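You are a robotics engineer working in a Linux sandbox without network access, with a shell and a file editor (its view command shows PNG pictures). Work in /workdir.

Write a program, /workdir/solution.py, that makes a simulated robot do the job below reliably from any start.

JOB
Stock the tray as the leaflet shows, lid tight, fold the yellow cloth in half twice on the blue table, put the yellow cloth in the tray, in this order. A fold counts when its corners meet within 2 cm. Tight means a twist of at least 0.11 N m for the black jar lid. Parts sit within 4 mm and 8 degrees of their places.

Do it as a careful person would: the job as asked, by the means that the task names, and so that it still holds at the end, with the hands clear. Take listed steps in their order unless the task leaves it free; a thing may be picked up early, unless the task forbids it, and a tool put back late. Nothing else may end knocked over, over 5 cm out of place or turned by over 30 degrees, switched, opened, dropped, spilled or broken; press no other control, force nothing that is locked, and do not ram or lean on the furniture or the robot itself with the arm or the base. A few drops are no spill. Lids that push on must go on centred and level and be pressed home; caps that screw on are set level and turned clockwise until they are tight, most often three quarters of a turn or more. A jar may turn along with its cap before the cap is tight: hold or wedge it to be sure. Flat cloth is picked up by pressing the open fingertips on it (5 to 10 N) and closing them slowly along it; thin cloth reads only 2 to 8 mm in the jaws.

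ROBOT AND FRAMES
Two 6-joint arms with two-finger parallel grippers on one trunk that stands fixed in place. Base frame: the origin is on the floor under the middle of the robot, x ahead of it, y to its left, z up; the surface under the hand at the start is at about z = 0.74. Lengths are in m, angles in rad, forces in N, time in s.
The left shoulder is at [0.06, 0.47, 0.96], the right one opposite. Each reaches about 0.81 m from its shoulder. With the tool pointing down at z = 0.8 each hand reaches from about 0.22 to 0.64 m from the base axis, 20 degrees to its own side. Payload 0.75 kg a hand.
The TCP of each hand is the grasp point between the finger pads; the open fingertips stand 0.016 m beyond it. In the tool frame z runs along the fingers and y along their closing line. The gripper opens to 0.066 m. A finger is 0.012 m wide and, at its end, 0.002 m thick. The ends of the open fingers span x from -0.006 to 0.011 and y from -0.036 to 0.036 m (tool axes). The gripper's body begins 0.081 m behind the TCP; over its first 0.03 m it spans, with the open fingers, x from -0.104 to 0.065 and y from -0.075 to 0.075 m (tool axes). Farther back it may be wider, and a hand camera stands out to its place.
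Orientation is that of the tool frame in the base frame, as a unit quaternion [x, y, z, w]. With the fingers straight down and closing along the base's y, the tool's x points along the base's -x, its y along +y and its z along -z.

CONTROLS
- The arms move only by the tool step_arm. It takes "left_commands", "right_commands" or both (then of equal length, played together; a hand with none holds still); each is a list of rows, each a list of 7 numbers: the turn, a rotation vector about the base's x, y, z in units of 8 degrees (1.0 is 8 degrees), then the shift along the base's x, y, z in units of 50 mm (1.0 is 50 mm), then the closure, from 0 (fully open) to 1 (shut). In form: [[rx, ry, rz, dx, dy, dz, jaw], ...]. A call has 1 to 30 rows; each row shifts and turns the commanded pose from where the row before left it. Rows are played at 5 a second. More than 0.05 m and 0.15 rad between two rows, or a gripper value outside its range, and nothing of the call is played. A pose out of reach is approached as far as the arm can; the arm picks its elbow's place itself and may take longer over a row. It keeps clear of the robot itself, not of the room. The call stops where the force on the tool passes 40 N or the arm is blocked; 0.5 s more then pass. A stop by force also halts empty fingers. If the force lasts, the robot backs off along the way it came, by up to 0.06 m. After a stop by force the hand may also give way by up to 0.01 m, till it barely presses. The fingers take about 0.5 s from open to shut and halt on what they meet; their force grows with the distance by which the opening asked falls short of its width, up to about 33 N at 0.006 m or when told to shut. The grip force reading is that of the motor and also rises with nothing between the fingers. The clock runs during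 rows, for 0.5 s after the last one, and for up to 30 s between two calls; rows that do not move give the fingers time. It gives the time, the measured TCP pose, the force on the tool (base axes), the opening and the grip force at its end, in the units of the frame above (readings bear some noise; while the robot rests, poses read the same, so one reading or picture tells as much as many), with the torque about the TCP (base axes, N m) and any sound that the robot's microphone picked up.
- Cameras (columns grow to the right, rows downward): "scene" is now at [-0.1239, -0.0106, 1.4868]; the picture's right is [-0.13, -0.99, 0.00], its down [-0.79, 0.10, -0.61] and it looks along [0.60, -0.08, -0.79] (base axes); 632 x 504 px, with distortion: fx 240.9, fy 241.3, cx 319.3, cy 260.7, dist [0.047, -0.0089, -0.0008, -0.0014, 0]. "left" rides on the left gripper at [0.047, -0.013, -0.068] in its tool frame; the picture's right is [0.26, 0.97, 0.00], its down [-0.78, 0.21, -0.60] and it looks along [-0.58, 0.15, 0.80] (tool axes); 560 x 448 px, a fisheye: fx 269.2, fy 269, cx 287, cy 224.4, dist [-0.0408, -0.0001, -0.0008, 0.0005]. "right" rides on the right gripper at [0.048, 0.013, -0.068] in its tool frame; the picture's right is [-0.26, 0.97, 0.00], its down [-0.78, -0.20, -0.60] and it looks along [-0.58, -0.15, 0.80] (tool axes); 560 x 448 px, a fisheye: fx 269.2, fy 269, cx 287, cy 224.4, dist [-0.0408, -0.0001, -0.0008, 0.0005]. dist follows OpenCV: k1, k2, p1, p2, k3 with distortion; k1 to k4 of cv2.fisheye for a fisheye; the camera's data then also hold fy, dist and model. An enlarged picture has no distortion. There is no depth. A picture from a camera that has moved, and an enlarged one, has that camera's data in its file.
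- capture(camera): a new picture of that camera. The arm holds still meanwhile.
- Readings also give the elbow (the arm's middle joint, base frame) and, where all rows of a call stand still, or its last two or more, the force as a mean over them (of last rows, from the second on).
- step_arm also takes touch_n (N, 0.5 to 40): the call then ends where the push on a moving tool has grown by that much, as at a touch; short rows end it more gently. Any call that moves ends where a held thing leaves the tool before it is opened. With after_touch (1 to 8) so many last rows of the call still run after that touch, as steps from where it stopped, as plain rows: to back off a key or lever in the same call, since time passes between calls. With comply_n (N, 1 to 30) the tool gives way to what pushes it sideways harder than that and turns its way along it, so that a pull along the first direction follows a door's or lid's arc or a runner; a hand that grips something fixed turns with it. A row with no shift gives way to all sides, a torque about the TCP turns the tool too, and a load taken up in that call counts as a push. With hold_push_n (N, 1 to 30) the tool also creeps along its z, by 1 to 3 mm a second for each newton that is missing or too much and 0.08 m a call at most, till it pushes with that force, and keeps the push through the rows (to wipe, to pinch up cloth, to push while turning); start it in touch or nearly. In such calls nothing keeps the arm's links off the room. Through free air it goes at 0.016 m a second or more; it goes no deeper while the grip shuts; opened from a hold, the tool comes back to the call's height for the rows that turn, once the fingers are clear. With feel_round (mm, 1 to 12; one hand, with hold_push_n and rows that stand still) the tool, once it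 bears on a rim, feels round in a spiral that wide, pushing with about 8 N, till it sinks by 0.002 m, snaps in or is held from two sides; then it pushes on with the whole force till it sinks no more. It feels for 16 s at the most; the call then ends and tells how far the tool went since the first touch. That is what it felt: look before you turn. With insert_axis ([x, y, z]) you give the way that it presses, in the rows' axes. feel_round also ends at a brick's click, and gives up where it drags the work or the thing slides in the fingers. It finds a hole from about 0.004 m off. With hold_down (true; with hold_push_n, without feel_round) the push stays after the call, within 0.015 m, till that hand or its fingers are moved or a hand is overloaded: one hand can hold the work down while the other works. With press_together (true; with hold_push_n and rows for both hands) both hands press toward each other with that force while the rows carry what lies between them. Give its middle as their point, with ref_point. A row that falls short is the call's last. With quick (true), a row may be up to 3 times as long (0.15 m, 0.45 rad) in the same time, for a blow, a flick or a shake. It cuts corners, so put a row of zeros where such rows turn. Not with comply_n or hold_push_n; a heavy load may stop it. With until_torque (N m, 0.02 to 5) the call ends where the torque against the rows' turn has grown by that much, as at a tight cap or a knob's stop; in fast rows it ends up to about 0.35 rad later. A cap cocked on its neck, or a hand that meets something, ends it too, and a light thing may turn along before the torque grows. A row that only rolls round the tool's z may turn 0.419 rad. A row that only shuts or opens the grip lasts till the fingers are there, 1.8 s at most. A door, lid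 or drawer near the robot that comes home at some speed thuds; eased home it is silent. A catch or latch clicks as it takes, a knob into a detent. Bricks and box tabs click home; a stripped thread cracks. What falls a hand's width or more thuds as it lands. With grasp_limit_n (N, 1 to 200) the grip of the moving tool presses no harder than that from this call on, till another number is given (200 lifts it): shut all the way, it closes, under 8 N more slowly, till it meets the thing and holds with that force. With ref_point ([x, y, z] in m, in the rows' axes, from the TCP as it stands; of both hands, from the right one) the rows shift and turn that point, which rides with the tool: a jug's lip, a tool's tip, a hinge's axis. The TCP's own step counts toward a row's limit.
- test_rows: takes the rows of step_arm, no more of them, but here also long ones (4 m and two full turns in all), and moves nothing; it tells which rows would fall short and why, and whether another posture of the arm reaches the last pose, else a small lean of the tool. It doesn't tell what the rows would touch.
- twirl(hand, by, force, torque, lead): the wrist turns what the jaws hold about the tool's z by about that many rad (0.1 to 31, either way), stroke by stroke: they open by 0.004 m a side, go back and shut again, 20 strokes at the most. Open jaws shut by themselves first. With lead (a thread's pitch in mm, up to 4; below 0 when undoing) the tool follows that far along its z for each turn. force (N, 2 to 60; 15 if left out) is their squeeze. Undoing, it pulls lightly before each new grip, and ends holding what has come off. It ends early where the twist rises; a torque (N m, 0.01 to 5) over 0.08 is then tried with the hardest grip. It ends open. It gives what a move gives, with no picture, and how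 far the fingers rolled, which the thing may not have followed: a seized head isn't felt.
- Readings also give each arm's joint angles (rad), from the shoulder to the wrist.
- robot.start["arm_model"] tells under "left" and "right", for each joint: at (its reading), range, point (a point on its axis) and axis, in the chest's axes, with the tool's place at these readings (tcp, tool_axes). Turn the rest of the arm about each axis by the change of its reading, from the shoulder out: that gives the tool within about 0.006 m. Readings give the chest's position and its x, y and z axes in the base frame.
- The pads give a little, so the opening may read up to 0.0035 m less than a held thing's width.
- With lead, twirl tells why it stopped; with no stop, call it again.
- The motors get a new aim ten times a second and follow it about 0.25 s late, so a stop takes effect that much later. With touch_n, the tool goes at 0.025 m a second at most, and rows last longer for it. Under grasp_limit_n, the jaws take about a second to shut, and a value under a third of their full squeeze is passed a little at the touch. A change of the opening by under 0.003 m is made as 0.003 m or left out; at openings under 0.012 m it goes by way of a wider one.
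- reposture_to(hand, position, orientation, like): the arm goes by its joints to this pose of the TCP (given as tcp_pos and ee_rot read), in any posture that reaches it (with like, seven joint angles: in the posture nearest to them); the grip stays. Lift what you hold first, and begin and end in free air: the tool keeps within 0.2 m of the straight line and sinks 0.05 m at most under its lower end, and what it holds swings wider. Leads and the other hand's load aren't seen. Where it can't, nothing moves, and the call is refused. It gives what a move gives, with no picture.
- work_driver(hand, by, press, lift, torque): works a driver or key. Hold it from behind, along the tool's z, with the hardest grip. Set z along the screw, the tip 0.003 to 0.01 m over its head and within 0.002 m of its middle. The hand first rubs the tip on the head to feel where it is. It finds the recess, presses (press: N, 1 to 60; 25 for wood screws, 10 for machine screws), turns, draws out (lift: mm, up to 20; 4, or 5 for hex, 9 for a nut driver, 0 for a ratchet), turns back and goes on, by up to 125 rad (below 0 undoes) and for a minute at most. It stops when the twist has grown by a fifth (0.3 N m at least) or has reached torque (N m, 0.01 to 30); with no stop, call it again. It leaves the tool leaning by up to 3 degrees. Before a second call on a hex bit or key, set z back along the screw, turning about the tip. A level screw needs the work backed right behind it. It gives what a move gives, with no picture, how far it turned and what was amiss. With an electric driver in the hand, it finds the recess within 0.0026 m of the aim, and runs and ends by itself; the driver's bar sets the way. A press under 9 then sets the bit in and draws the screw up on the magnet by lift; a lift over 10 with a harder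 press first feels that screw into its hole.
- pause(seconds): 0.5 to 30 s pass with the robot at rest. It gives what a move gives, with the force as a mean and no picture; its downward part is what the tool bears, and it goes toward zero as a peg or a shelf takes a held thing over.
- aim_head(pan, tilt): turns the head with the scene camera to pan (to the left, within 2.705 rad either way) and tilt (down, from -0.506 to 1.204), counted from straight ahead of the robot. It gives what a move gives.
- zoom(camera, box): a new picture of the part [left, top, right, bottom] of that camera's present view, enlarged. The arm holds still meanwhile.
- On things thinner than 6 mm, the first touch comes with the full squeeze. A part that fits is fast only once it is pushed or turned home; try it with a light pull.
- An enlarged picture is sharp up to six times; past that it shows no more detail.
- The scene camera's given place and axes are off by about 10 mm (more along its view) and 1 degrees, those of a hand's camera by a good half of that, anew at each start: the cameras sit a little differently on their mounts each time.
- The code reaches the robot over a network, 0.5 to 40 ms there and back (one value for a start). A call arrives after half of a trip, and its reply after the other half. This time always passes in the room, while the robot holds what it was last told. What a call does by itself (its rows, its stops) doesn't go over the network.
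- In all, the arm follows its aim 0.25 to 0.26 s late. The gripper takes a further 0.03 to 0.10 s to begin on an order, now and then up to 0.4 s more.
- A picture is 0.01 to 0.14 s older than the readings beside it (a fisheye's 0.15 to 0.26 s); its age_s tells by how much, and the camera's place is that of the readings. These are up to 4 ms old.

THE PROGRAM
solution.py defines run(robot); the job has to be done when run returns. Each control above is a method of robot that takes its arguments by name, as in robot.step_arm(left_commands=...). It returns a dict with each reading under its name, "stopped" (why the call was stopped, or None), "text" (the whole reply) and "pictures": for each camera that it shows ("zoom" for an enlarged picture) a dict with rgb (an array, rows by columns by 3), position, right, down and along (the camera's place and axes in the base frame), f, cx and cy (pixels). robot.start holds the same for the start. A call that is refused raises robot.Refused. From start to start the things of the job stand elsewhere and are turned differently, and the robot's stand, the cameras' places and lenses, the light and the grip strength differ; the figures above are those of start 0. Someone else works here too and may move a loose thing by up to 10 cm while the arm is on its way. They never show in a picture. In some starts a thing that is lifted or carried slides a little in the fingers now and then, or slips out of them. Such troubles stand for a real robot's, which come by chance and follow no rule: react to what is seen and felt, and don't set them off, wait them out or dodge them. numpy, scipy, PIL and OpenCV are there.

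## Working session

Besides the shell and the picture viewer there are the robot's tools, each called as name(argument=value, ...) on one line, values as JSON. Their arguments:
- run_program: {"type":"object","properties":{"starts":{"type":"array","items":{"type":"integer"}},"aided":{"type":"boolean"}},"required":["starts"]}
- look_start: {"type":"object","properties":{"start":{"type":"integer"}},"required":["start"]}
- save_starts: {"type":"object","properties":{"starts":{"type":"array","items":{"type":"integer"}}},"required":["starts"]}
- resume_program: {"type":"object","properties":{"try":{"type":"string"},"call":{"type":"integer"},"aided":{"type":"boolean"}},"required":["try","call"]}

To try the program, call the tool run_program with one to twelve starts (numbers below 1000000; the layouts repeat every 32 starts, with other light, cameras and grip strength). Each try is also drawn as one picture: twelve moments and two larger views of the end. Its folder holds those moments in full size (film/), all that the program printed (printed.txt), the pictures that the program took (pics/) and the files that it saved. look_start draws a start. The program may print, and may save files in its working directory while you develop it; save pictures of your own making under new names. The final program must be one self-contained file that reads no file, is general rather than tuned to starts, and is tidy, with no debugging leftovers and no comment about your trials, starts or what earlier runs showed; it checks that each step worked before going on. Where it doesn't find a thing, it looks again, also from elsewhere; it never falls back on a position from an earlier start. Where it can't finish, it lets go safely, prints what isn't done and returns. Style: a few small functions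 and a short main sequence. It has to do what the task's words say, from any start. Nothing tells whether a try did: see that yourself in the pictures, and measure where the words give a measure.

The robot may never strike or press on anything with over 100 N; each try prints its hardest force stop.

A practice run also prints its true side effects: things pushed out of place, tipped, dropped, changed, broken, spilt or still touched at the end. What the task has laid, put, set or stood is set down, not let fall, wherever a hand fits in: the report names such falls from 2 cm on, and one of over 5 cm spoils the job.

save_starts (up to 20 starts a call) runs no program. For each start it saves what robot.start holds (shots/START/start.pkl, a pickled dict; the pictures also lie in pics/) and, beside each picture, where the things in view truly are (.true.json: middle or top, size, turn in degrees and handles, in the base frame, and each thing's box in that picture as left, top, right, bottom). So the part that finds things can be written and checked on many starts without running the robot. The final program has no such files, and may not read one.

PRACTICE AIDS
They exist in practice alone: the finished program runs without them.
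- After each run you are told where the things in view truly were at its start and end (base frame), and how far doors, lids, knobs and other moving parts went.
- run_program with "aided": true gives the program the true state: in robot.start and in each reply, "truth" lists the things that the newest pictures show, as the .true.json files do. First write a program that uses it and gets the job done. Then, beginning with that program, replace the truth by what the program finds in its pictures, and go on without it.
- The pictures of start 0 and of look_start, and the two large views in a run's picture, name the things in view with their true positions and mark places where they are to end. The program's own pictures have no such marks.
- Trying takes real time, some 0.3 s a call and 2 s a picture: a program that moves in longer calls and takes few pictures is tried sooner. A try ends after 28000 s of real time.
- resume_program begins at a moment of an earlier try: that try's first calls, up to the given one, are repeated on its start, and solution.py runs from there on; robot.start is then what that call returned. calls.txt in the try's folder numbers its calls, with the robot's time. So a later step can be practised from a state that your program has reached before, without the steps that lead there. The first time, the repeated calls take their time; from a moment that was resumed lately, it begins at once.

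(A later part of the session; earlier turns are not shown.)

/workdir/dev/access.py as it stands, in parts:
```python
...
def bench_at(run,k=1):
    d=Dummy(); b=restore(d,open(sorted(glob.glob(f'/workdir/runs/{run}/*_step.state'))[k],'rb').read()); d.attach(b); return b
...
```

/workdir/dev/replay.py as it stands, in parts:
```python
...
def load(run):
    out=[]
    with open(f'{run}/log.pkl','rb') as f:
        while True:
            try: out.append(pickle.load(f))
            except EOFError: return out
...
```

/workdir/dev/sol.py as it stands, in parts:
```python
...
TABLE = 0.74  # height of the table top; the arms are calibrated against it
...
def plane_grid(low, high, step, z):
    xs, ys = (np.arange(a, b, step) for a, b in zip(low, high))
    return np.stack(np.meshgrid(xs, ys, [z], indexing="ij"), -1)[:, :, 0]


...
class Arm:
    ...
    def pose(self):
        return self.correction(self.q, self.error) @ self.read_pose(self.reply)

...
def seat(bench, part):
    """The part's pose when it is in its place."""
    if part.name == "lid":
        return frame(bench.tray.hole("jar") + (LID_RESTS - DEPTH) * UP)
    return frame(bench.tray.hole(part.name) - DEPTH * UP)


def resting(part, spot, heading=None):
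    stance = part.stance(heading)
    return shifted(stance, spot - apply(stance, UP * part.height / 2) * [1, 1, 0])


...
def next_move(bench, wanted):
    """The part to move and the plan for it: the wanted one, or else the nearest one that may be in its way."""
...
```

```bash
cd /workdir; cat dev/access.py; cat dev/harness.py; cat dev/replay.py; python3 -c "
import json; print(json.dumps(json.load(open('shots/14/pics/000_scene.true.json')))[:2500])"
```

```text
import sys; sys.path.insert(0,'/workdir/dev')
from dummy import *
def bench_at(run,k=1):
    d=Dummy(); b=restore(d,open(sorted(glob.glob(f'/workdir/runs/{run}/*_step.state'))[k],'rb').read()); d.attach(b); return b
if __name__=='__main__':
  for run,at in (('041_start142',(0.555,0.026)),('040_start104',(0.59,-0.079)),('041_start136',(0.56,-0.2,0.746))):
    b=bench_at(run); lid=b.parts[1]; lid.pose=frame((*at,TABLE)[:3]); things=b.obstacles(lid)
    print(run,[(p.name,p.pose[:3,3].round(3)) for p in b.parts])
    for arm in b.arms:
        for lean in (20,30,36,42,48,55,62):
            out=[]
            for h in range(0,360,5):
                pose=tool(apply(lid.pose,UP*lid.grip),h,lean)@frame(-PINCH)
                if arm.strain(pose)<np.inf: out.append((round(1000*min(clearance(raised(pose,u),0.062,things) for u in (0,0.03))),h,round(arm.stretch(pose),3)))
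            print('  ',arm.side,lean,len(out),sorted(out)[::-1][:3])
import pickle, time, os, sys, traceback
np.set_printoptions(precision=4, suppress=True, linewidth=200)
REC = None
def trace(*a):
    if REC: REC.log(*a)
    elif os.environ.get('TRACE'): print(*a)
def keep(name, thing):
    if REC: pickle.dump(thing, open(f'{REC.n:04d}_{name}.pkl', 'wb'))
def draw(name, image):
    if REC: cv2.imwrite(f'{REC.n:04d}_{name}.png', np.uint8(np.clip(image, 0, 255))[..., ::-1])
def truth(name):
    return REC.truth.get(name)
class Rec:
    def __init__(s, robot):
        global REC
        REC = s; s.truth = {}
        s._r = robot; s.Refused = robot.Refused; s.start = robot.start; s.n = 0; s.t0 = time.time()
        s.f = open('log.pkl', 'wb'); s.txt = open('log.txt', 'w'); s._dump('start', {}, robot.start); s.last = robot.start
    def _dump(s, name, kw, r):
        q = {k: v for k, v in r.items() if k != 'pictures'}
        q['pictures'] = {k: {a: b for a, b in v.items() if a != 'rgb'} for k, v in r.get('pictures', {}).items()}
        for k, v in r.get('pictures', {}).items(): cv2.imwrite(f'p{s.n:04d}_{k}.png', np.asarray(v['rgb'])[..., ::-1], [cv2.IMWRITE_PNG_COMPRESSION, 1])
        for t in r.get('truth', None) or []: s.truth[t['name']] = t
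        pickle.dump((s.n, name, kw, q), s.f); s.f.flush()
    def log(s, *a):
        print(f'[{s.n} t={s.last.get("time", 0):.0f}]', *a, file=s.txt, flush=True)
    def __getattr__(s, name):
        fn = getattr(s._r, name)
        def call(**kw):
            r = fn(**kw); s.n += 1; s._dump(name, kw, r)
            if 'time' in r: s.last = r
            return r
        return call

def checkpoint(b, name):
    import copy
    robot = b.robot; b.robot = None
    for a in b.arms: a.robot = None; a.reply = {k: v for k, v in a.reply.items() if k != 'pictures'}
    head = b.head; b.head = dict(head, rgb=np.zeros(np.shape(head['rgb']), np.uint8))
    import zlib
    plain = lambda o: dict(o.__dict__)
    state = dict(plain(b), arms=None, left=plain(b.left), right=plain(b.right), tray=b.tray.pose, parts=[p.pose for p in b.parts], loose=[p.name for p in b.loose], truth=REC.truth)
    open(f'{REC.n:04d}_{name}.state', 'wb').write(zlib.compress(pickle.dumps(state)))
    b.robot = robot; b.head = head
    for a in b.arms: a.robot = robot
def restore(robot, blob):
    import zlib, base64
    state = pickle.loads(zlib.decompress(base64.b64decode(blob) if isinstance(blob, str) else blob))
    b = Bench.__new__(Bench); b.__dict__.update(state); b.robot = robot
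    if REC: REC.truth = {**state['truth'], **REC.truth}
    for side in ('left', 'right'):
        a = Arm.__new__(Arm); a.push = 0.0; a.__dict__.update(state[side]); a.robot = robot; setattr(b, side, a)
    b.arms = (b.left, b.right); b.tray = Tray(state['tray']); b.parts = make_parts()
    for p, pose in zip(b.parts, state['parts']): p.pose = pose
    b.loose = [p for p in b.parts if p.name in state['loose']]
    return b
def report(*names):
    for n in names or ('white tester jar','black jar lid','tester spray','orange roll-on','massage stick','wooden tray'):
        t=truth(n)
        if t: trace('truth',{k:v for k,v in t.items() if k not in('box','size','foot_top_z')})
def cloth_truth(arm=None):
    t=truth('yellow cloth')
    if not t: return None
    return np.array(t['own_corners']).round(3).tolist(), t['lies_open']
def gaps():
    c=np.array(truth('yellow cloth')['own_corners']); return [round(1000*length(c[i]-c[j])) for i,j in ((0,1),(1,2),(2,3),(3,0),(0,2),(1,3))]
def snap(b,name,outline=None):
    if not REC: return
    if outline and name=='spread': v=outline.view
    elif name=='end': v=b.look(apply(b.tray.pose,(-0.03,0,0)),0.13)
    elif name in('fold1','fold2','turned','patted'): v=b.look(outline.centre,0.16 if name in('fold1','turned') else 0.11)
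    else: v=b.look(b.spot(0.18,0.1 if name!='hang' else -0.1,0.08 if name in('hang','lay') else 0),0.3 if name=='lay' else 0.22)
    t=truth('yellow cloth')
    if name=='spread' and b.robot.last['time']>VARIANT.get('limit',380): raise b.robot.Refused('practice time is up')
    trace('snap',name,cloth_truth(),gaps(),[(a.side,fingertips(a).round(3),a.width) for a in b.arms if holding(a)])
    img=np.uint8(v.rgb).copy(); px=lambda p:tuple(int(round(u)) for u in v.project(p))
    if outline and name=='spread':
        for p in outline.points[::4]: cv2.circle(img,px(p),0,(255,0,255),-1)
        for tip in outline.tips():
            cv2.circle(img,px(tip.at),4,(255,0,0) if tip.doubt<1.5 else (0,0,0),1); cv2.putText(img,f'{tip.doubt:.1f}',px(tip.at-unit(tip.sides.sum(0))*0.015),0,0.5,(255,255,255),1,cv2.LINE_AA)
    for k,c in enumerate(t['own_corners'] if t else []):
        cv2.circle(img,px(c),2,(0,255,0),-1); cv2.putText(img,f'{k}',px(np.add(c,(-0.015,0.0,0))),0,0.55,(0,255,0),1,cv2.LINE_AA)
    cv2.putText(img,f'{REC.n} {name} {t["lies_open"]} {[g for g in gaps() if g<100] if name not in ("spread","lay") else ""}',(3,20),0,0.7,(255,255,255),2,cv2.LINE_AA)
    draw('snap',img)
def clear_table(b):
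    NAMES=dict(zip('jar lid spray roll-on stick'.split(),('white tester jar','black jar lid','tester spray','orange roll-on','massage stick')))
    for again in range(3):
        try: b.survey(b.loose[0])
        except Trouble: pass
        missed=[]
        for part in sorted([p for p in b.loose if p.pose is not None],key=lambda p:-p.height*(p.pose[2,2]>0.5)):
            things=b.obstacles(part)
            c,arm,hand=min(((effort(a,h,opening(part),things)+abs(l)/15,a,h) for a in b.arms for l,h in holds(part,part.pose)[::2]),key=lambda c:c[0])
            if c==np.inf: missed.append(part); continue
            other=b.left if arm is b.right else b.right; b.park(other)
            arm.closure=1-opening(part,0.025)/OPEN
            b.travel(arm,arm.within_reach(raised(hand,0.07))); arm.move(raised(hand,0.02),hand)
            if arm.grip(0,3)<0.006: missed.append(part); arm.move(arm.within_reach(raised(hand,0.12))); continue
            arm.move(arm.within_reach(raised(hand,0.12)),tool((b.desk[0,3]-0.045,0.15*arm.sign,0.87),bearing(-hand[:3,0])),speed=0.24)
            if arm.width<0.006: missed.append(part)
            arm.grip(OPEN,2)
            part.pose=None
        for p in missed: p.pose=None
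        b.loose=missed
        if not missed: break
    b.loose=[]; b.heap=np.zeros((0,3))
def resumed(robot):
    t,call,closure,blob=min(STATES,key=lambda s:abs(s[0]-robot.start['time']))
    robot=Rec(robot); robot.n=call; b=restore(robot,blob)
    for a in b.arms: a.reply=robot.start; a.closure=closure.get(a.side,a.closure)
    return b
import sys; sys.path.insert(0,'/workdir/dev')
import numpy as np, pickle, cv2, glob, os
import sol
from sol import *
def load(run):
    out=[]
    with open(f'{run}/log.pkl','rb') as f:
        while True:
            try: out.append(pickle.load(f))
            except EOFError: return out
def withpics(run,entry):
    n,name,kw,r=entry; r=dict(r); r['pictures']={k:dict(v,rgb=cv2.imread(f'{run}/p{n:04d}_{k}.png')[...,::-1].copy()) for k,v in r['pictures'].items()}
    return r
class Replay:
    """gives back the logged replies in order, whatever is asked"""
    class Refused(Exception): pass
    def __init__(s,run):
        s.run=run; s.log=load(run); s.start=withpics(run,s.log[0]); s.n=0
    def __getattr__(s,name):
        def call(**kw):
            while True:
                s.n+=1
                if s.log[s.n][1]==name or name=='step_arm': break
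            if s.log[s.n][1]!=name: s.n-=1; return s.last
            r=withpics(s.run,s.log[s.n])
            if name=='step_arm':
                while s.log[s.n+1][1]=='step_arm' and False: s.n+=1
                s.last=r
            return r
        return call
def truths(log):
    t={}
    for n,name,kw,r in log:
        for x in r.get('truth') or []: t[x['name']]=x
    return t
def dots(view,pts,col=(255,0,0),scale=2,img=None):
    if img is None: img=cv2.resize(np.uint8(view.rgb),None,fx=scale,fy=scale,interpolation=cv2.INTER_CUBIC)
    for u in (view.project(pts).reshape(-1,2)+0.5)*scale-0.5:
        if abs(u).max()<1e4: cv2.circle(img,(int(u[0]*16),int(u[1]*16)),16,col,-1,cv2.LINE_AA,4)
    return img
def save(name,*imgs,cols=None):
    cols=cols or len(imgs); h=max(i.shape[0] for i in imgs); w=max(i.shape[1] for i in imgs); rows=-(-len(imgs)//cols)
    out=np.zeros((h*rows,w*cols,3),np.uint8)
    for k,i in enumerate(imgs):
        i=np.uint8(np.clip(i,0,255)); i=i if i.ndim==3 else np.dstack([i]*3)
        out[k//cols*h:k//cols*h+i.shape[0],k%cols*w:k%cols*w+i.shape[1]]=i
    cv2.imwrite(name,out[...,::-1])
def hand_views(run,side,arm,upto=10**9):
    log=load(run); out=[]; last=log[0][3]
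    for e in log[1:]:
        if e[0]>upto: break
        if e[1]=='step_arm': last=e[3]
        if e[1] in('capture','zoom') and e[2]['camera']==side:
            arm.reply=last; p=list(withpics(run,e)['pictures'].values())[0]
            v=View(p,arm.camera_correction(arm.q,arm.error),arm.pose,arm.width); v.q=arm.q; v.n=e[0]; out.append(v)
    return out
def recal(run,upto=44):
    rb=Replay(run); b=Bench(rb)
    rb.n=[e[0] for e in rb.log if e[1]=='aim_head'][0]-1
    b.find_tray()
    views=[(a,v) for a in b.arms for v in hand_views(run,a.side,a,upto)[:6]]
    b.fit(views); b.views=views
    return b
{"time_s": 0.0, "things": [{"name": "white tester jar", "centre": [0.397, 0.121, 0.766], "size": [0.044, 0.044, 0.052], "yaw": 169.0, "tilt": 0, "foot_top_z": [0.74, 0.792], "box": [279, 245, 294, 264]}, {"name": "tester spray", "centre": [0.488, 0.066, 0.779], "size": [0.03, 0.03, 0.078], "yaw": -15.0, "tilt": 0, "foot_top_z": [0.74, 0.817], "box": [300, 223, 309, 241]}, {"name": "orange roll-on", "centre": [0.488, -0.028, 0.775], "size": [0.02, 0.02, 0.07], "yaw": -157.0, "tilt": 0, "foot_top_z": [0.74, 0.81], "box": [328, 223, 334, 240]}, {"name": "massage stick", "centre": [0.494, -0.103, 0.749], "size": [0.022, 0.022, 0.088], "yaw": -87.0, "tilt": 88, "foot_top_z": [0.734, 0.765], "box": [348, 225, 356, 246]}, {"name": "black jar lid", "centre": [0.554, 0.027, 0.747], "size": [0.046, 0.046, 0.015], "yaw": 133.0, "tilt": 0, "foot_top_z": [0.74, 0.755], "box": [310, 217, 322, 229]}, {"name": "yellow cloth", "centre": [0.562, 0.341, 0.757], "corners": [[0.485, 0.326, 0.744], [0.616, 0.208, 0.743], [0.671, 0.338, 0.746], [0.502, 0.444, 0.75]], "top_z": 0.799, "own_corners": [[0.507, 0.279, 0.741], [0.502, 0.444, 0.75], [0.606, 0.308, 0.761], [0.616, 0.208, 0.743]], "lies_open":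 0.28, "box": [199, 201, 269, 237]}, {"name": "blue table", "top": [0.546, 0.018, 0.74], "size": [0.915, 0.59], "yaw": 90.0}, {"name": "tray", "top": [0.416, -0.282, 0.746], "size": [0.226, 0.226], "yaw": -90.0}, {"name": "wooden tray", "centre": [0.45, -0.282, 0.755], "size": [0.24, 0.308, 0.03], "yaw": -90.0, "tilt": 0, "foot_top_z": [0.74, 0.77], "box": [366, 209, 455, 286]}]}
```

```bash
cd /workdir; cat src/50_parts.py src/40_tray.py
```

```text
# ---------------------------------------------------------------- the parts

class Part:
    """A turned part: its outline from the foot to the top as (height, radius, colour from there on), in mm."""

    def __init__(self, name, grip, *outline):
        self.name, self.grip, self.pose = name, grip / 1000, None
        self.outline = np.array([point[:2] for point in outline]) / 1000
        self.colours = np.array([point[2] for point in outline[:-1]])
        self.normals = unit(np.diff(self.outline, axis=0))[:, ::-1] * [-1, 1]
        self.height, self.radius = self.outline.max(0)

    def girth(self, z):
        return np.interp(z, *self.outline[:self.outline[:, 0].argmax() + 1].T, left=0, right=0)

    def rings(self, step):
        """Height, radius, outward normal (up, out) and stretch number of rings all over the surface."""
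        rings = []
        for i, (start, end) in enumerate(zip(self.outline, self.outline[1:])):
            count = int(length(end - start) / step) + 1
            rings += [(*(start + (end - start) * (k + 0.5) / count), *self.normals[i], i) for k in range(count)]
        return np.array(rings).T

    def hides(self, points, eye):
        """Which of these points the part itself hides from the eye."""
        ray = points[:, None] + unit(eye - points)[:, None] * np.arange(0.002, 0.06, 0.002)[:, None]
        return ((length(ray[..., :2]) < self.girth(ray[..., 2]) - 5e-4) & (ray[..., 2] < self.outline[-1, 0])).any(1)

    def edges(self, eye, reach):
        """Points, tangents, inward normals and pixel bias of the outline and the borders between colours."""
        z, r, up, out, _ = self.rings(0.002)
        cosine = (out * r + up * (z - eye[2])) / (out * length(eye[:2]) + 1e-9)
        z, r, up, out, cosine = (a[np.abs(cosine) < 1] for a in (z, r, up, out, cosine))
        parts = []
        for side in (1, -1):
            angle = np.arctan2(eye[1], eye[0]) + side * np.arccos(cosine)
            parts.append((around(z, r, angle), around(out, -up, angle), -around(up, out, angle)))
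        for i, (z, r) in enumerate(self.outline[1:-1]):
            angle = np.linspace(0, 2 * np.pi, int(r * 3000), endpoint=False)
            points, faces = around(z, r, angle), [around(*normal, angle) for normal in self.normals[i:i + 2]]
            seen = [((eye - points) * face).sum(1) > 0 for face in faces]
            convex = np.linalg.det(self.normals[i:i + 2]) < 0
            use = (seen[0] != seen[1]) & convex | seen[0] & seen[1] & (self.colours[i] != self.colours[i + 1])
            parts.append((points[use], around(0, 1, angle + np.pi / 2)[use], -(faces[0] + faces[1])[use]))
        points, along, inward = (np.concatenate(a) for a in zip(*parts))
        shown = ~self.hides(points, eye)
        return points[shown], along[shown], inward[shown], np.zeros(shown.sum())

    @staticmethod
    def contrast(colours, edges, reach):
        root = 16 * np.sqrt(np.maximum(colours, 0))
        change = root[:, 2:] - root[:, :-2]
        return length(change - 0.5 * change.mean(-1, keepdims=True))

    def surface(self, step=0.005):
        """Points all over the part, their normals and their colours."""
        z, r, up, out, stretch = self.rings(step)[..., None]
        angle = np.linspace(0, 2 * np.pi, 14, endpoint=False)
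        return (around(z, r, angle).reshape(-1, 3), around(up, out, angle).reshape(-1, 3),
                self.colours[stretch.astype(int)].repeat(len(angle)))

    def probes(self, eye):
        """For each colour, points that show it to the eye; for None, points just beside the part."""
        points, normals, colours = self.surface()
        sight = unit(eye - points)
        shown = ((sight * normals).sum(1) > 0.2) & ~self.hides(points, eye)
        probes = {colour: points[shown & (colours == colour)] for colour in set(colours[shown])}
        rim, along, inward = self.edges(eye, 0)[:3]
        sight = unit(eye - rim)
        across = unit(np.cross(along, sight))
        beside = rim - 0.004 * across * np.sign((across * inward).sum(1))[:, None]
        return {**probes, None: beside[~self.hides(beside - 0.03 * sight, eye)]}

    def stance(self, heading=None):
        """Its pose on a level surface through the origin: upright, or lying with its top towards `heading`."""
        if heading is None:
            return np.eye(4)
        foot, top = self.outline[2:4, 1].max(), self.radius
        slope = np.arctan((top - foot) / self.height)
        return (frame(UP * (foot + top) / 2, np.radians(heading) * UP) @ frame(turn=(0, np.pi / 2 - slope, 0))
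                @ frame(-UP * self.height / 2))

    def match(self, view, stance, places):
        """How well the picture shows the part in this stance at each of the places, from 0 to 1."""
        scores = {}
        for colour, points in self.probes(apply(inv(stance), view.eye - places.mean(0))).items():
            points = apply(stance, points[::len(points) // 24 + 1])
            pixels = view.project(places[:, None] + points)
            if colour is not None:
                scores[colour] = (sample(view.likeness(colour), pixels) * view.contains(pixels)).mean(1)
            else:
                beside = 1 - np.max([sample(view.likeness(c), pixels) for c in set(self.colours)], 0).mean(1)
        return np.mean(np.sqrt(list(scores.values())), 0) ** 2 * beside

    def search(self, view, places):
        """Where on these places the picture shows the part, upright or lying; None if it does not."""
        coloured, found = np.max([blur(view.likeness(colour), 2) for colour in set(self.colours)], 0), []
        for stance in map(self.stance, [None, *range(0, 360 if self.height > self.radius else 0, 12)]):
            near = places[sample(coloured, view.project(places + apply(stance, UP * self.height / 2))) > 0.2]
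            if len(near):
                scores = self.match(view, stance, near)
                found.append((scores.max() * (1 + stance[2, 2]), shifted(stance, near[scores.argmax()])))
        found = [pose for score, pose in sorted(found, key=lambda f: -f[0])[:5] if score > 0.2]
        fits = [self.refine([view], pose) for pose in found]
        pose, share = max(fits, key=lambda f: f[1] + 0.05 * f[0][2, 2], default=(None, 0))
        trace("search", self.name, [(round(f[0][2, 2]), round(f[1], 2)) for f in fits], None if pose is None else pose[:3, 3])  #DEV
        return pose if share > 0.6 else None

    def refine(self, views, pose, spread=None, axes=np.eye(4), reach=0.005):
        """The pose fitted to the pictures' edges, and the share of them that match.

        It may shift and turn by about `spread` in the given axes; by default it stays on its surface.
        """
        spread = spread or [0.01, 0.01, 0.0007, 1e-3, 1e-3, 1e-3 if pose[2, 2] > 0.5 else 0.2]
        pivot = frame(apply(pose, UP * self.grip), turn_of(axes))

        def place(x):
            return [pivot @ frame(x[:3], x[3:]) @ inv(pivot) @ pose] * len(views)

        pixels = min(view.picture["f"] / length(view.eye - pivot[:3, 3]) for view in views) * reach
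        x, shares = fit_shape(views, self, place, spread, reaches=np.maximum(pixels / np.array([1, 1, 2, 4, 8]), 2.5))
        return place(x)[0], shares.mean()


def around(z, r, angle):
    return np.stack(np.broadcast_arrays(r * np.cos(angle), r * np.sin(angle), z), -1)


def make_parts():
    """The parts in the leaflet's order, each with the height at which it is gripped."""
    return [
        Part("jar", 33, (0, 0, "white"), (0, 22.2, "white"), (19.4, 22.3, "green"), (36.2, 22.3, "white"),
             (39, 22.2, "white"), (41.5, 19.1, "white"), (51, 19.1, "white"), (51, 16.5, "white"), (49.3, 16.5, "balm"),
             (49.3, 0)),
        Part("lid", 8, (0, 0, "black"), (0, 22.9, "black"), (14, 22.9, "black"), (14, 0)),
        Part("spray", 50, (0, 0, "brown"), (0, 13, "brown"), (1.4, 14.7, "brown"), (16.3, 14.9, "label"),
             (25.4, 14.9, "brown"), (35, 14.7, "brown"), (41, 11.5, "brown"), (44, 7, "brown"), (44.5, 10.2, "lime"),
             (56.5, 10.1, "lime"), (57, 8.3, "lime"), (76.8, 7.6, "lime"), (78, 6.5, "lime"), (78, 0)),
        Part("roll-on", 42, (0, 0, "brown"), (0, 9.4, "brown"), (1, 9.9, "brown"), (21.9, 10.1, "orange"),
             (46.1, 10.1, "brown"), (50.2, 10, "orange"), (68.5, 10, "orange"), (69.8, 9.1, "orange"), (69.8, 0)),
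        Part("stick", 54, (0, 0, "wood"), (0, 6.2, "wood"), (3.3, 7.8, "wood"), (60, 7.9, "wood"), (66, 7.1, "wood"),
             (73, 10.7, "wood"), (82, 10.8, "wood"), (86.5, 7.5, "wood"), (88, 0))]


# ---------------------------------------------------------------- the tray

class Tray:
    """The tray's shape: origin under its middle, the rack of holes towards +x."""

    HALF, HEIGHT, RACK = np.array([0.154, 0.12]), 0.03, 0.086
    WELL, FLOOR = np.array([-0.034, 0.0]), 0.006  # middle and height of the open compartment's floor
    HOLES = {"jar": (0.080, 0.023), "spray": (0.010, 0.016), "roll-on": (-0.043, 0.0108), "stick": (-0.092, 0.0089)}

    def __init__(self, pose):
        self.pose = pose

    def hole(self, name):
        return apply(self.pose, (0.12, self.HOLES[name][0], self.HEIGHT))

    def edges(self, eye, reach):
        """Points, tangents, wood-side normals and pixel bias of the outline and, for a close fit, the rims."""
        parts, (x, y), rack = [], self.HALF, self.RACK

        def line(start, end, z, bias=0.0):
            points = np.linspace((*start, z), (*end, z), int(length(np.subtract(end, start)) / 0.006))[1:-1]
            inward = np.cross(UP, unit(points[-1] - points[0]))
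            return points, np.tile(inward, (len(points), 1)), np.full(len(points), bias)

        corners = [(rack, -y), (x, -y), (x, y), (rack, y), (-x, y), (-x, -y), (rack, -y)]
        for i, ends in enumerate(zip(corners, corners[1:])):
            points, inward, bias = line(*ends, self.HEIGHT)
            ahead = (eye - points[0]) @ inward[0]
            if ahead < -0.01:
                parts.append((points * [1, 1, 0], 0 * inward + UP, bias))
            if i < 3 and (ahead > 0 or reach < 9):
                parts.append((points, inward, bias))
            elif ahead > 0.01:  # a wall with a rounded top
                outward = unit(np.cross(np.cross(inward[0], UP), eye - points[0]))
                parts.append((points + 0.003 * (inward - UP + outward * np.sign(outward[2])), inward, bias))
        if reach < 9:
            parts.append(line((rack - 3e-4, y), (rack - 3e-4, -y), self.HEIGHT, 1.2))
            for centre, radius in self.HOLES.values():
                out = np.array([towards(a) for a in np.linspace(0, 360, int(radius * 1500), endpoint=False)])
                parts.append(((0.12, centre, self.HEIGHT) + radius * out, out, np.full(len(out), -0.3)))
        points, inward, bias, along = (np.concatenate(a) for a in zip(*[
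            (p, n, b, np.gradient(p, axis=0)) for p, n, b in parts]))
        return points, unit(along), inward, bias

    @staticmethod
    def contrast(colours, edges, reach):
        red, blue = colours[..., 0], colours[..., 2]
        wood = red - 0.7 * blue if reach < 9 else 100 * (red - blue) / (red + blue + 20)
        return wood[:, 2:] - wood[:, :-2]

    def surface(self, step=0.007):
        points = plane_grid(-self.HALF, self.HALF + 1e-6, step, self.HEIGHT).reshape(-1, 3)
        points[np.abs(points[:, :2] - self.WELL).max(1) < 0.112, 2] = self.FLOOR
        return apply(self.pose, points)

    def covers(self, points, margin=0.0):
        return np.all(np.abs(apply(inv(self.pose), points)[..., :2]) < self.HALF + margin, axis=-1)


def rough_tray(view):
    """Where the picture best shows a wooden rectangle with four dark holes on blue."""
    grid = plane_grid((0.1, -0.7), (0.9, 0.7), 0.003, TABLE + Tray.HEIGHT)
    rgb = sample(view.rgb, view.project(grid))
    wood = np.clip((rgb[..., 0] - rgb[..., 2]) / (rgb.sum(-1) + 10) * 6, -1, 1).astype(np.float32)
    dark = np.log(blur(rgb[..., 0], 6) + 5) - np.log(blur(rgb[..., 0], 1) + 5)
    patch = plane_grid((-0.21, -0.21), (0.2101, 0.2101), 0.003, 0)
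    best = (-np.inf, None)
    for yaw in np.radians(np.arange(-45, 46, 3)):
        local = apply(frame(turn=-yaw * UP), patch)[..., :2]
        outside = (np.abs(local) - Tray.HALF).max(-1)
        outline = (outside < 0) * (outside > -0.03) / 1.0 - (outside > 0) * (outside < 0.03) / 1.0
        holes = sum(length(local - (0.12, y)) < radius for y, radius in Tray.HOLES.values()) / 1.0
        score = sum(cv2.matchTemplate(image, np.float32(mask / np.abs(mask).sum()), cv2.TM_CCORR)
                    for image, mask in ((wood, outline), (dark, holes)))
        i, j = np.unravel_index(score.argmax(), score.shape)
        if score[i, j] > best[0]:
            best = (score[i, j], frame((*grid[i + 70, j + 70, :2], TABLE), yaw * UP))
    return best[1]
```

```bash
cd /workdir; cat > dev/planall.py <<'E'
"""offline planner check on all layouts, from the true start poses"""
import json,time
from access import *
NAMES=dict(zip('jar lid spray roll-on stick'.split(),('white tester jar','black jar lid','tester spray','orange roll-on','massage stick')))
base={5:'039_start69',23:'039_start87',8:'041_start136',18:'039_start82',19:'041_start115',22:'041_start118'}
for k in map(int,sys.argv[1:] or range(32)):
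    T={t['name']:t for t in json.load(open(f'/workdir/shots/{k}/pics/000_scene.true.json'))['things']}
    run=base.get(k,'039_start67')
    try: b=bench_at(run,0)
    except Exception as e: print(k,run,e); continue
    b.loose=list(b.parts); c=np.array(T['yellow cloth']['corners']); 
    hull=ConvexHull(c[:,:2]).equations; g=plane_grid((0.15,-0.6),(0.85,0.7),0.01,TABLE+0.035).reshape(-1,3); b.heap=g[(g[:,:2]@hull[:,:2].T+hull[:,2]).max(1)<0]
    for p in b.parts:
        t=T.get(NAMES[p.name])
        if t is None: p.pose=None; continue
        p.pose=resting(p,np.r_[t['centre'][:2],TABLE],None if t['tilt']<45 else t['yaw'])
    out=[]; t0=time.time()
    for w in b.parts:
        if w.pose is None: out.append(w.name+':unseen'); b.loose.remove(w); continue
        for i in range(6):
            try: part,arm,hand,stop=next_move(b,w)
            except Trouble as e: out.append('FAIL '+w.name); stop=None; part=w
            else: out.append(f"{part.name}:{arm.side[0]}{'' if stop is None else '>'}{round(np.degrees(np.arccos(-hand[2,2])))}")
            part.pose=seat(b,part) if stop is None else stop
            if stop is None: b.loose.remove(part); break
    print(k,np.round(np.array(T['wooden tray']['centre'][:2])-b.tray.pose[:2,3],2),' '.join(out),round(time.time()-t0),flush=True)
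E
ls runs | grep -E "^04[01]" | tr '\n' ' '; cp dev/sol.py /tmp/sol_042.py; cd dev; (python3 planall.py > /tmp/planall.txt 2>&1 &) ; sleep 45; cat /tmp/planall.txt
```

```text
040_start100 040_start101 040_start102 040_start103 040_start104 040_start105 040_start106 040_start115 040_start118 040_start119 040_start96 040_start97 041_start128 041_start129 041_start130 041_start132 041_start133 041_start134 041_start135 041_start136 041_start137 041_start141 041_start142 041_start151 0 [-0.  0.] jar:r10 lid:r20 spray:r20 roll-on:l>30 roll-on:r0 stick:r20 2
1 [-0.  0.] jar:l>10 jar:r10 lid:r10 spray:r30 roll-on:r20 stick:r>0 stick:r20 5
2 [-0.  0.] jar:l>10 jar:r10 lid:r30 spray:l>0 spray:r0 roll-on:r0 stick:r20 3
3 [-0.  0.] jar:l>10 jar:r10 lid:r10 spray:r20 roll-on:r0 stick:r20 3
4 [-0.  0.] jar:r10 lid:r30 spray:r30 roll-on:r10 stick:r>0 stick:r20 4
5 [-0.  0.] jar:r20 lid:r30 spray:l>0 spray:r10 roll-on:r10 stick:r20 2
6 [-0.  0.] jar:r20 lid:r20 spray:r30 roll-on:r20 stick:r20 1
7 [-0.  0.] jar:r10 lid:l>36 lid:r10 spray:r20 roll-on:r30 stick:r20 2
8 [ 0. -0.] jar:l>10 jar:r20 lid:r30 spray:l>30 spray:r20 roll-on:r10 stick:r20 3
9 [-0.  0.] jar:r20 lid:r10 spray:r20 roll-on:l>10 roll-on:r0 stick:r20 2
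10 [-0.  0.] jar:l>10 jar:r10 lid:r30 spray:r10 roll-on:l>0 roll-on:r0 stick:r20 3
11 [-0.  0.] jar:r36 lid:r30 spray:r36 roll-on:r0 stick:r20 1
12 [-0.  0.] jar:l>0 jar:r10 lid:l>0 lid:r10 spray:l>20 spray:r0 roll-on:r20 stick:r20 4
13 [-0.  0.] jar:r36 lid:r10 spray:r0 roll-on:r0 stick:r>15 stick:r20 4
```

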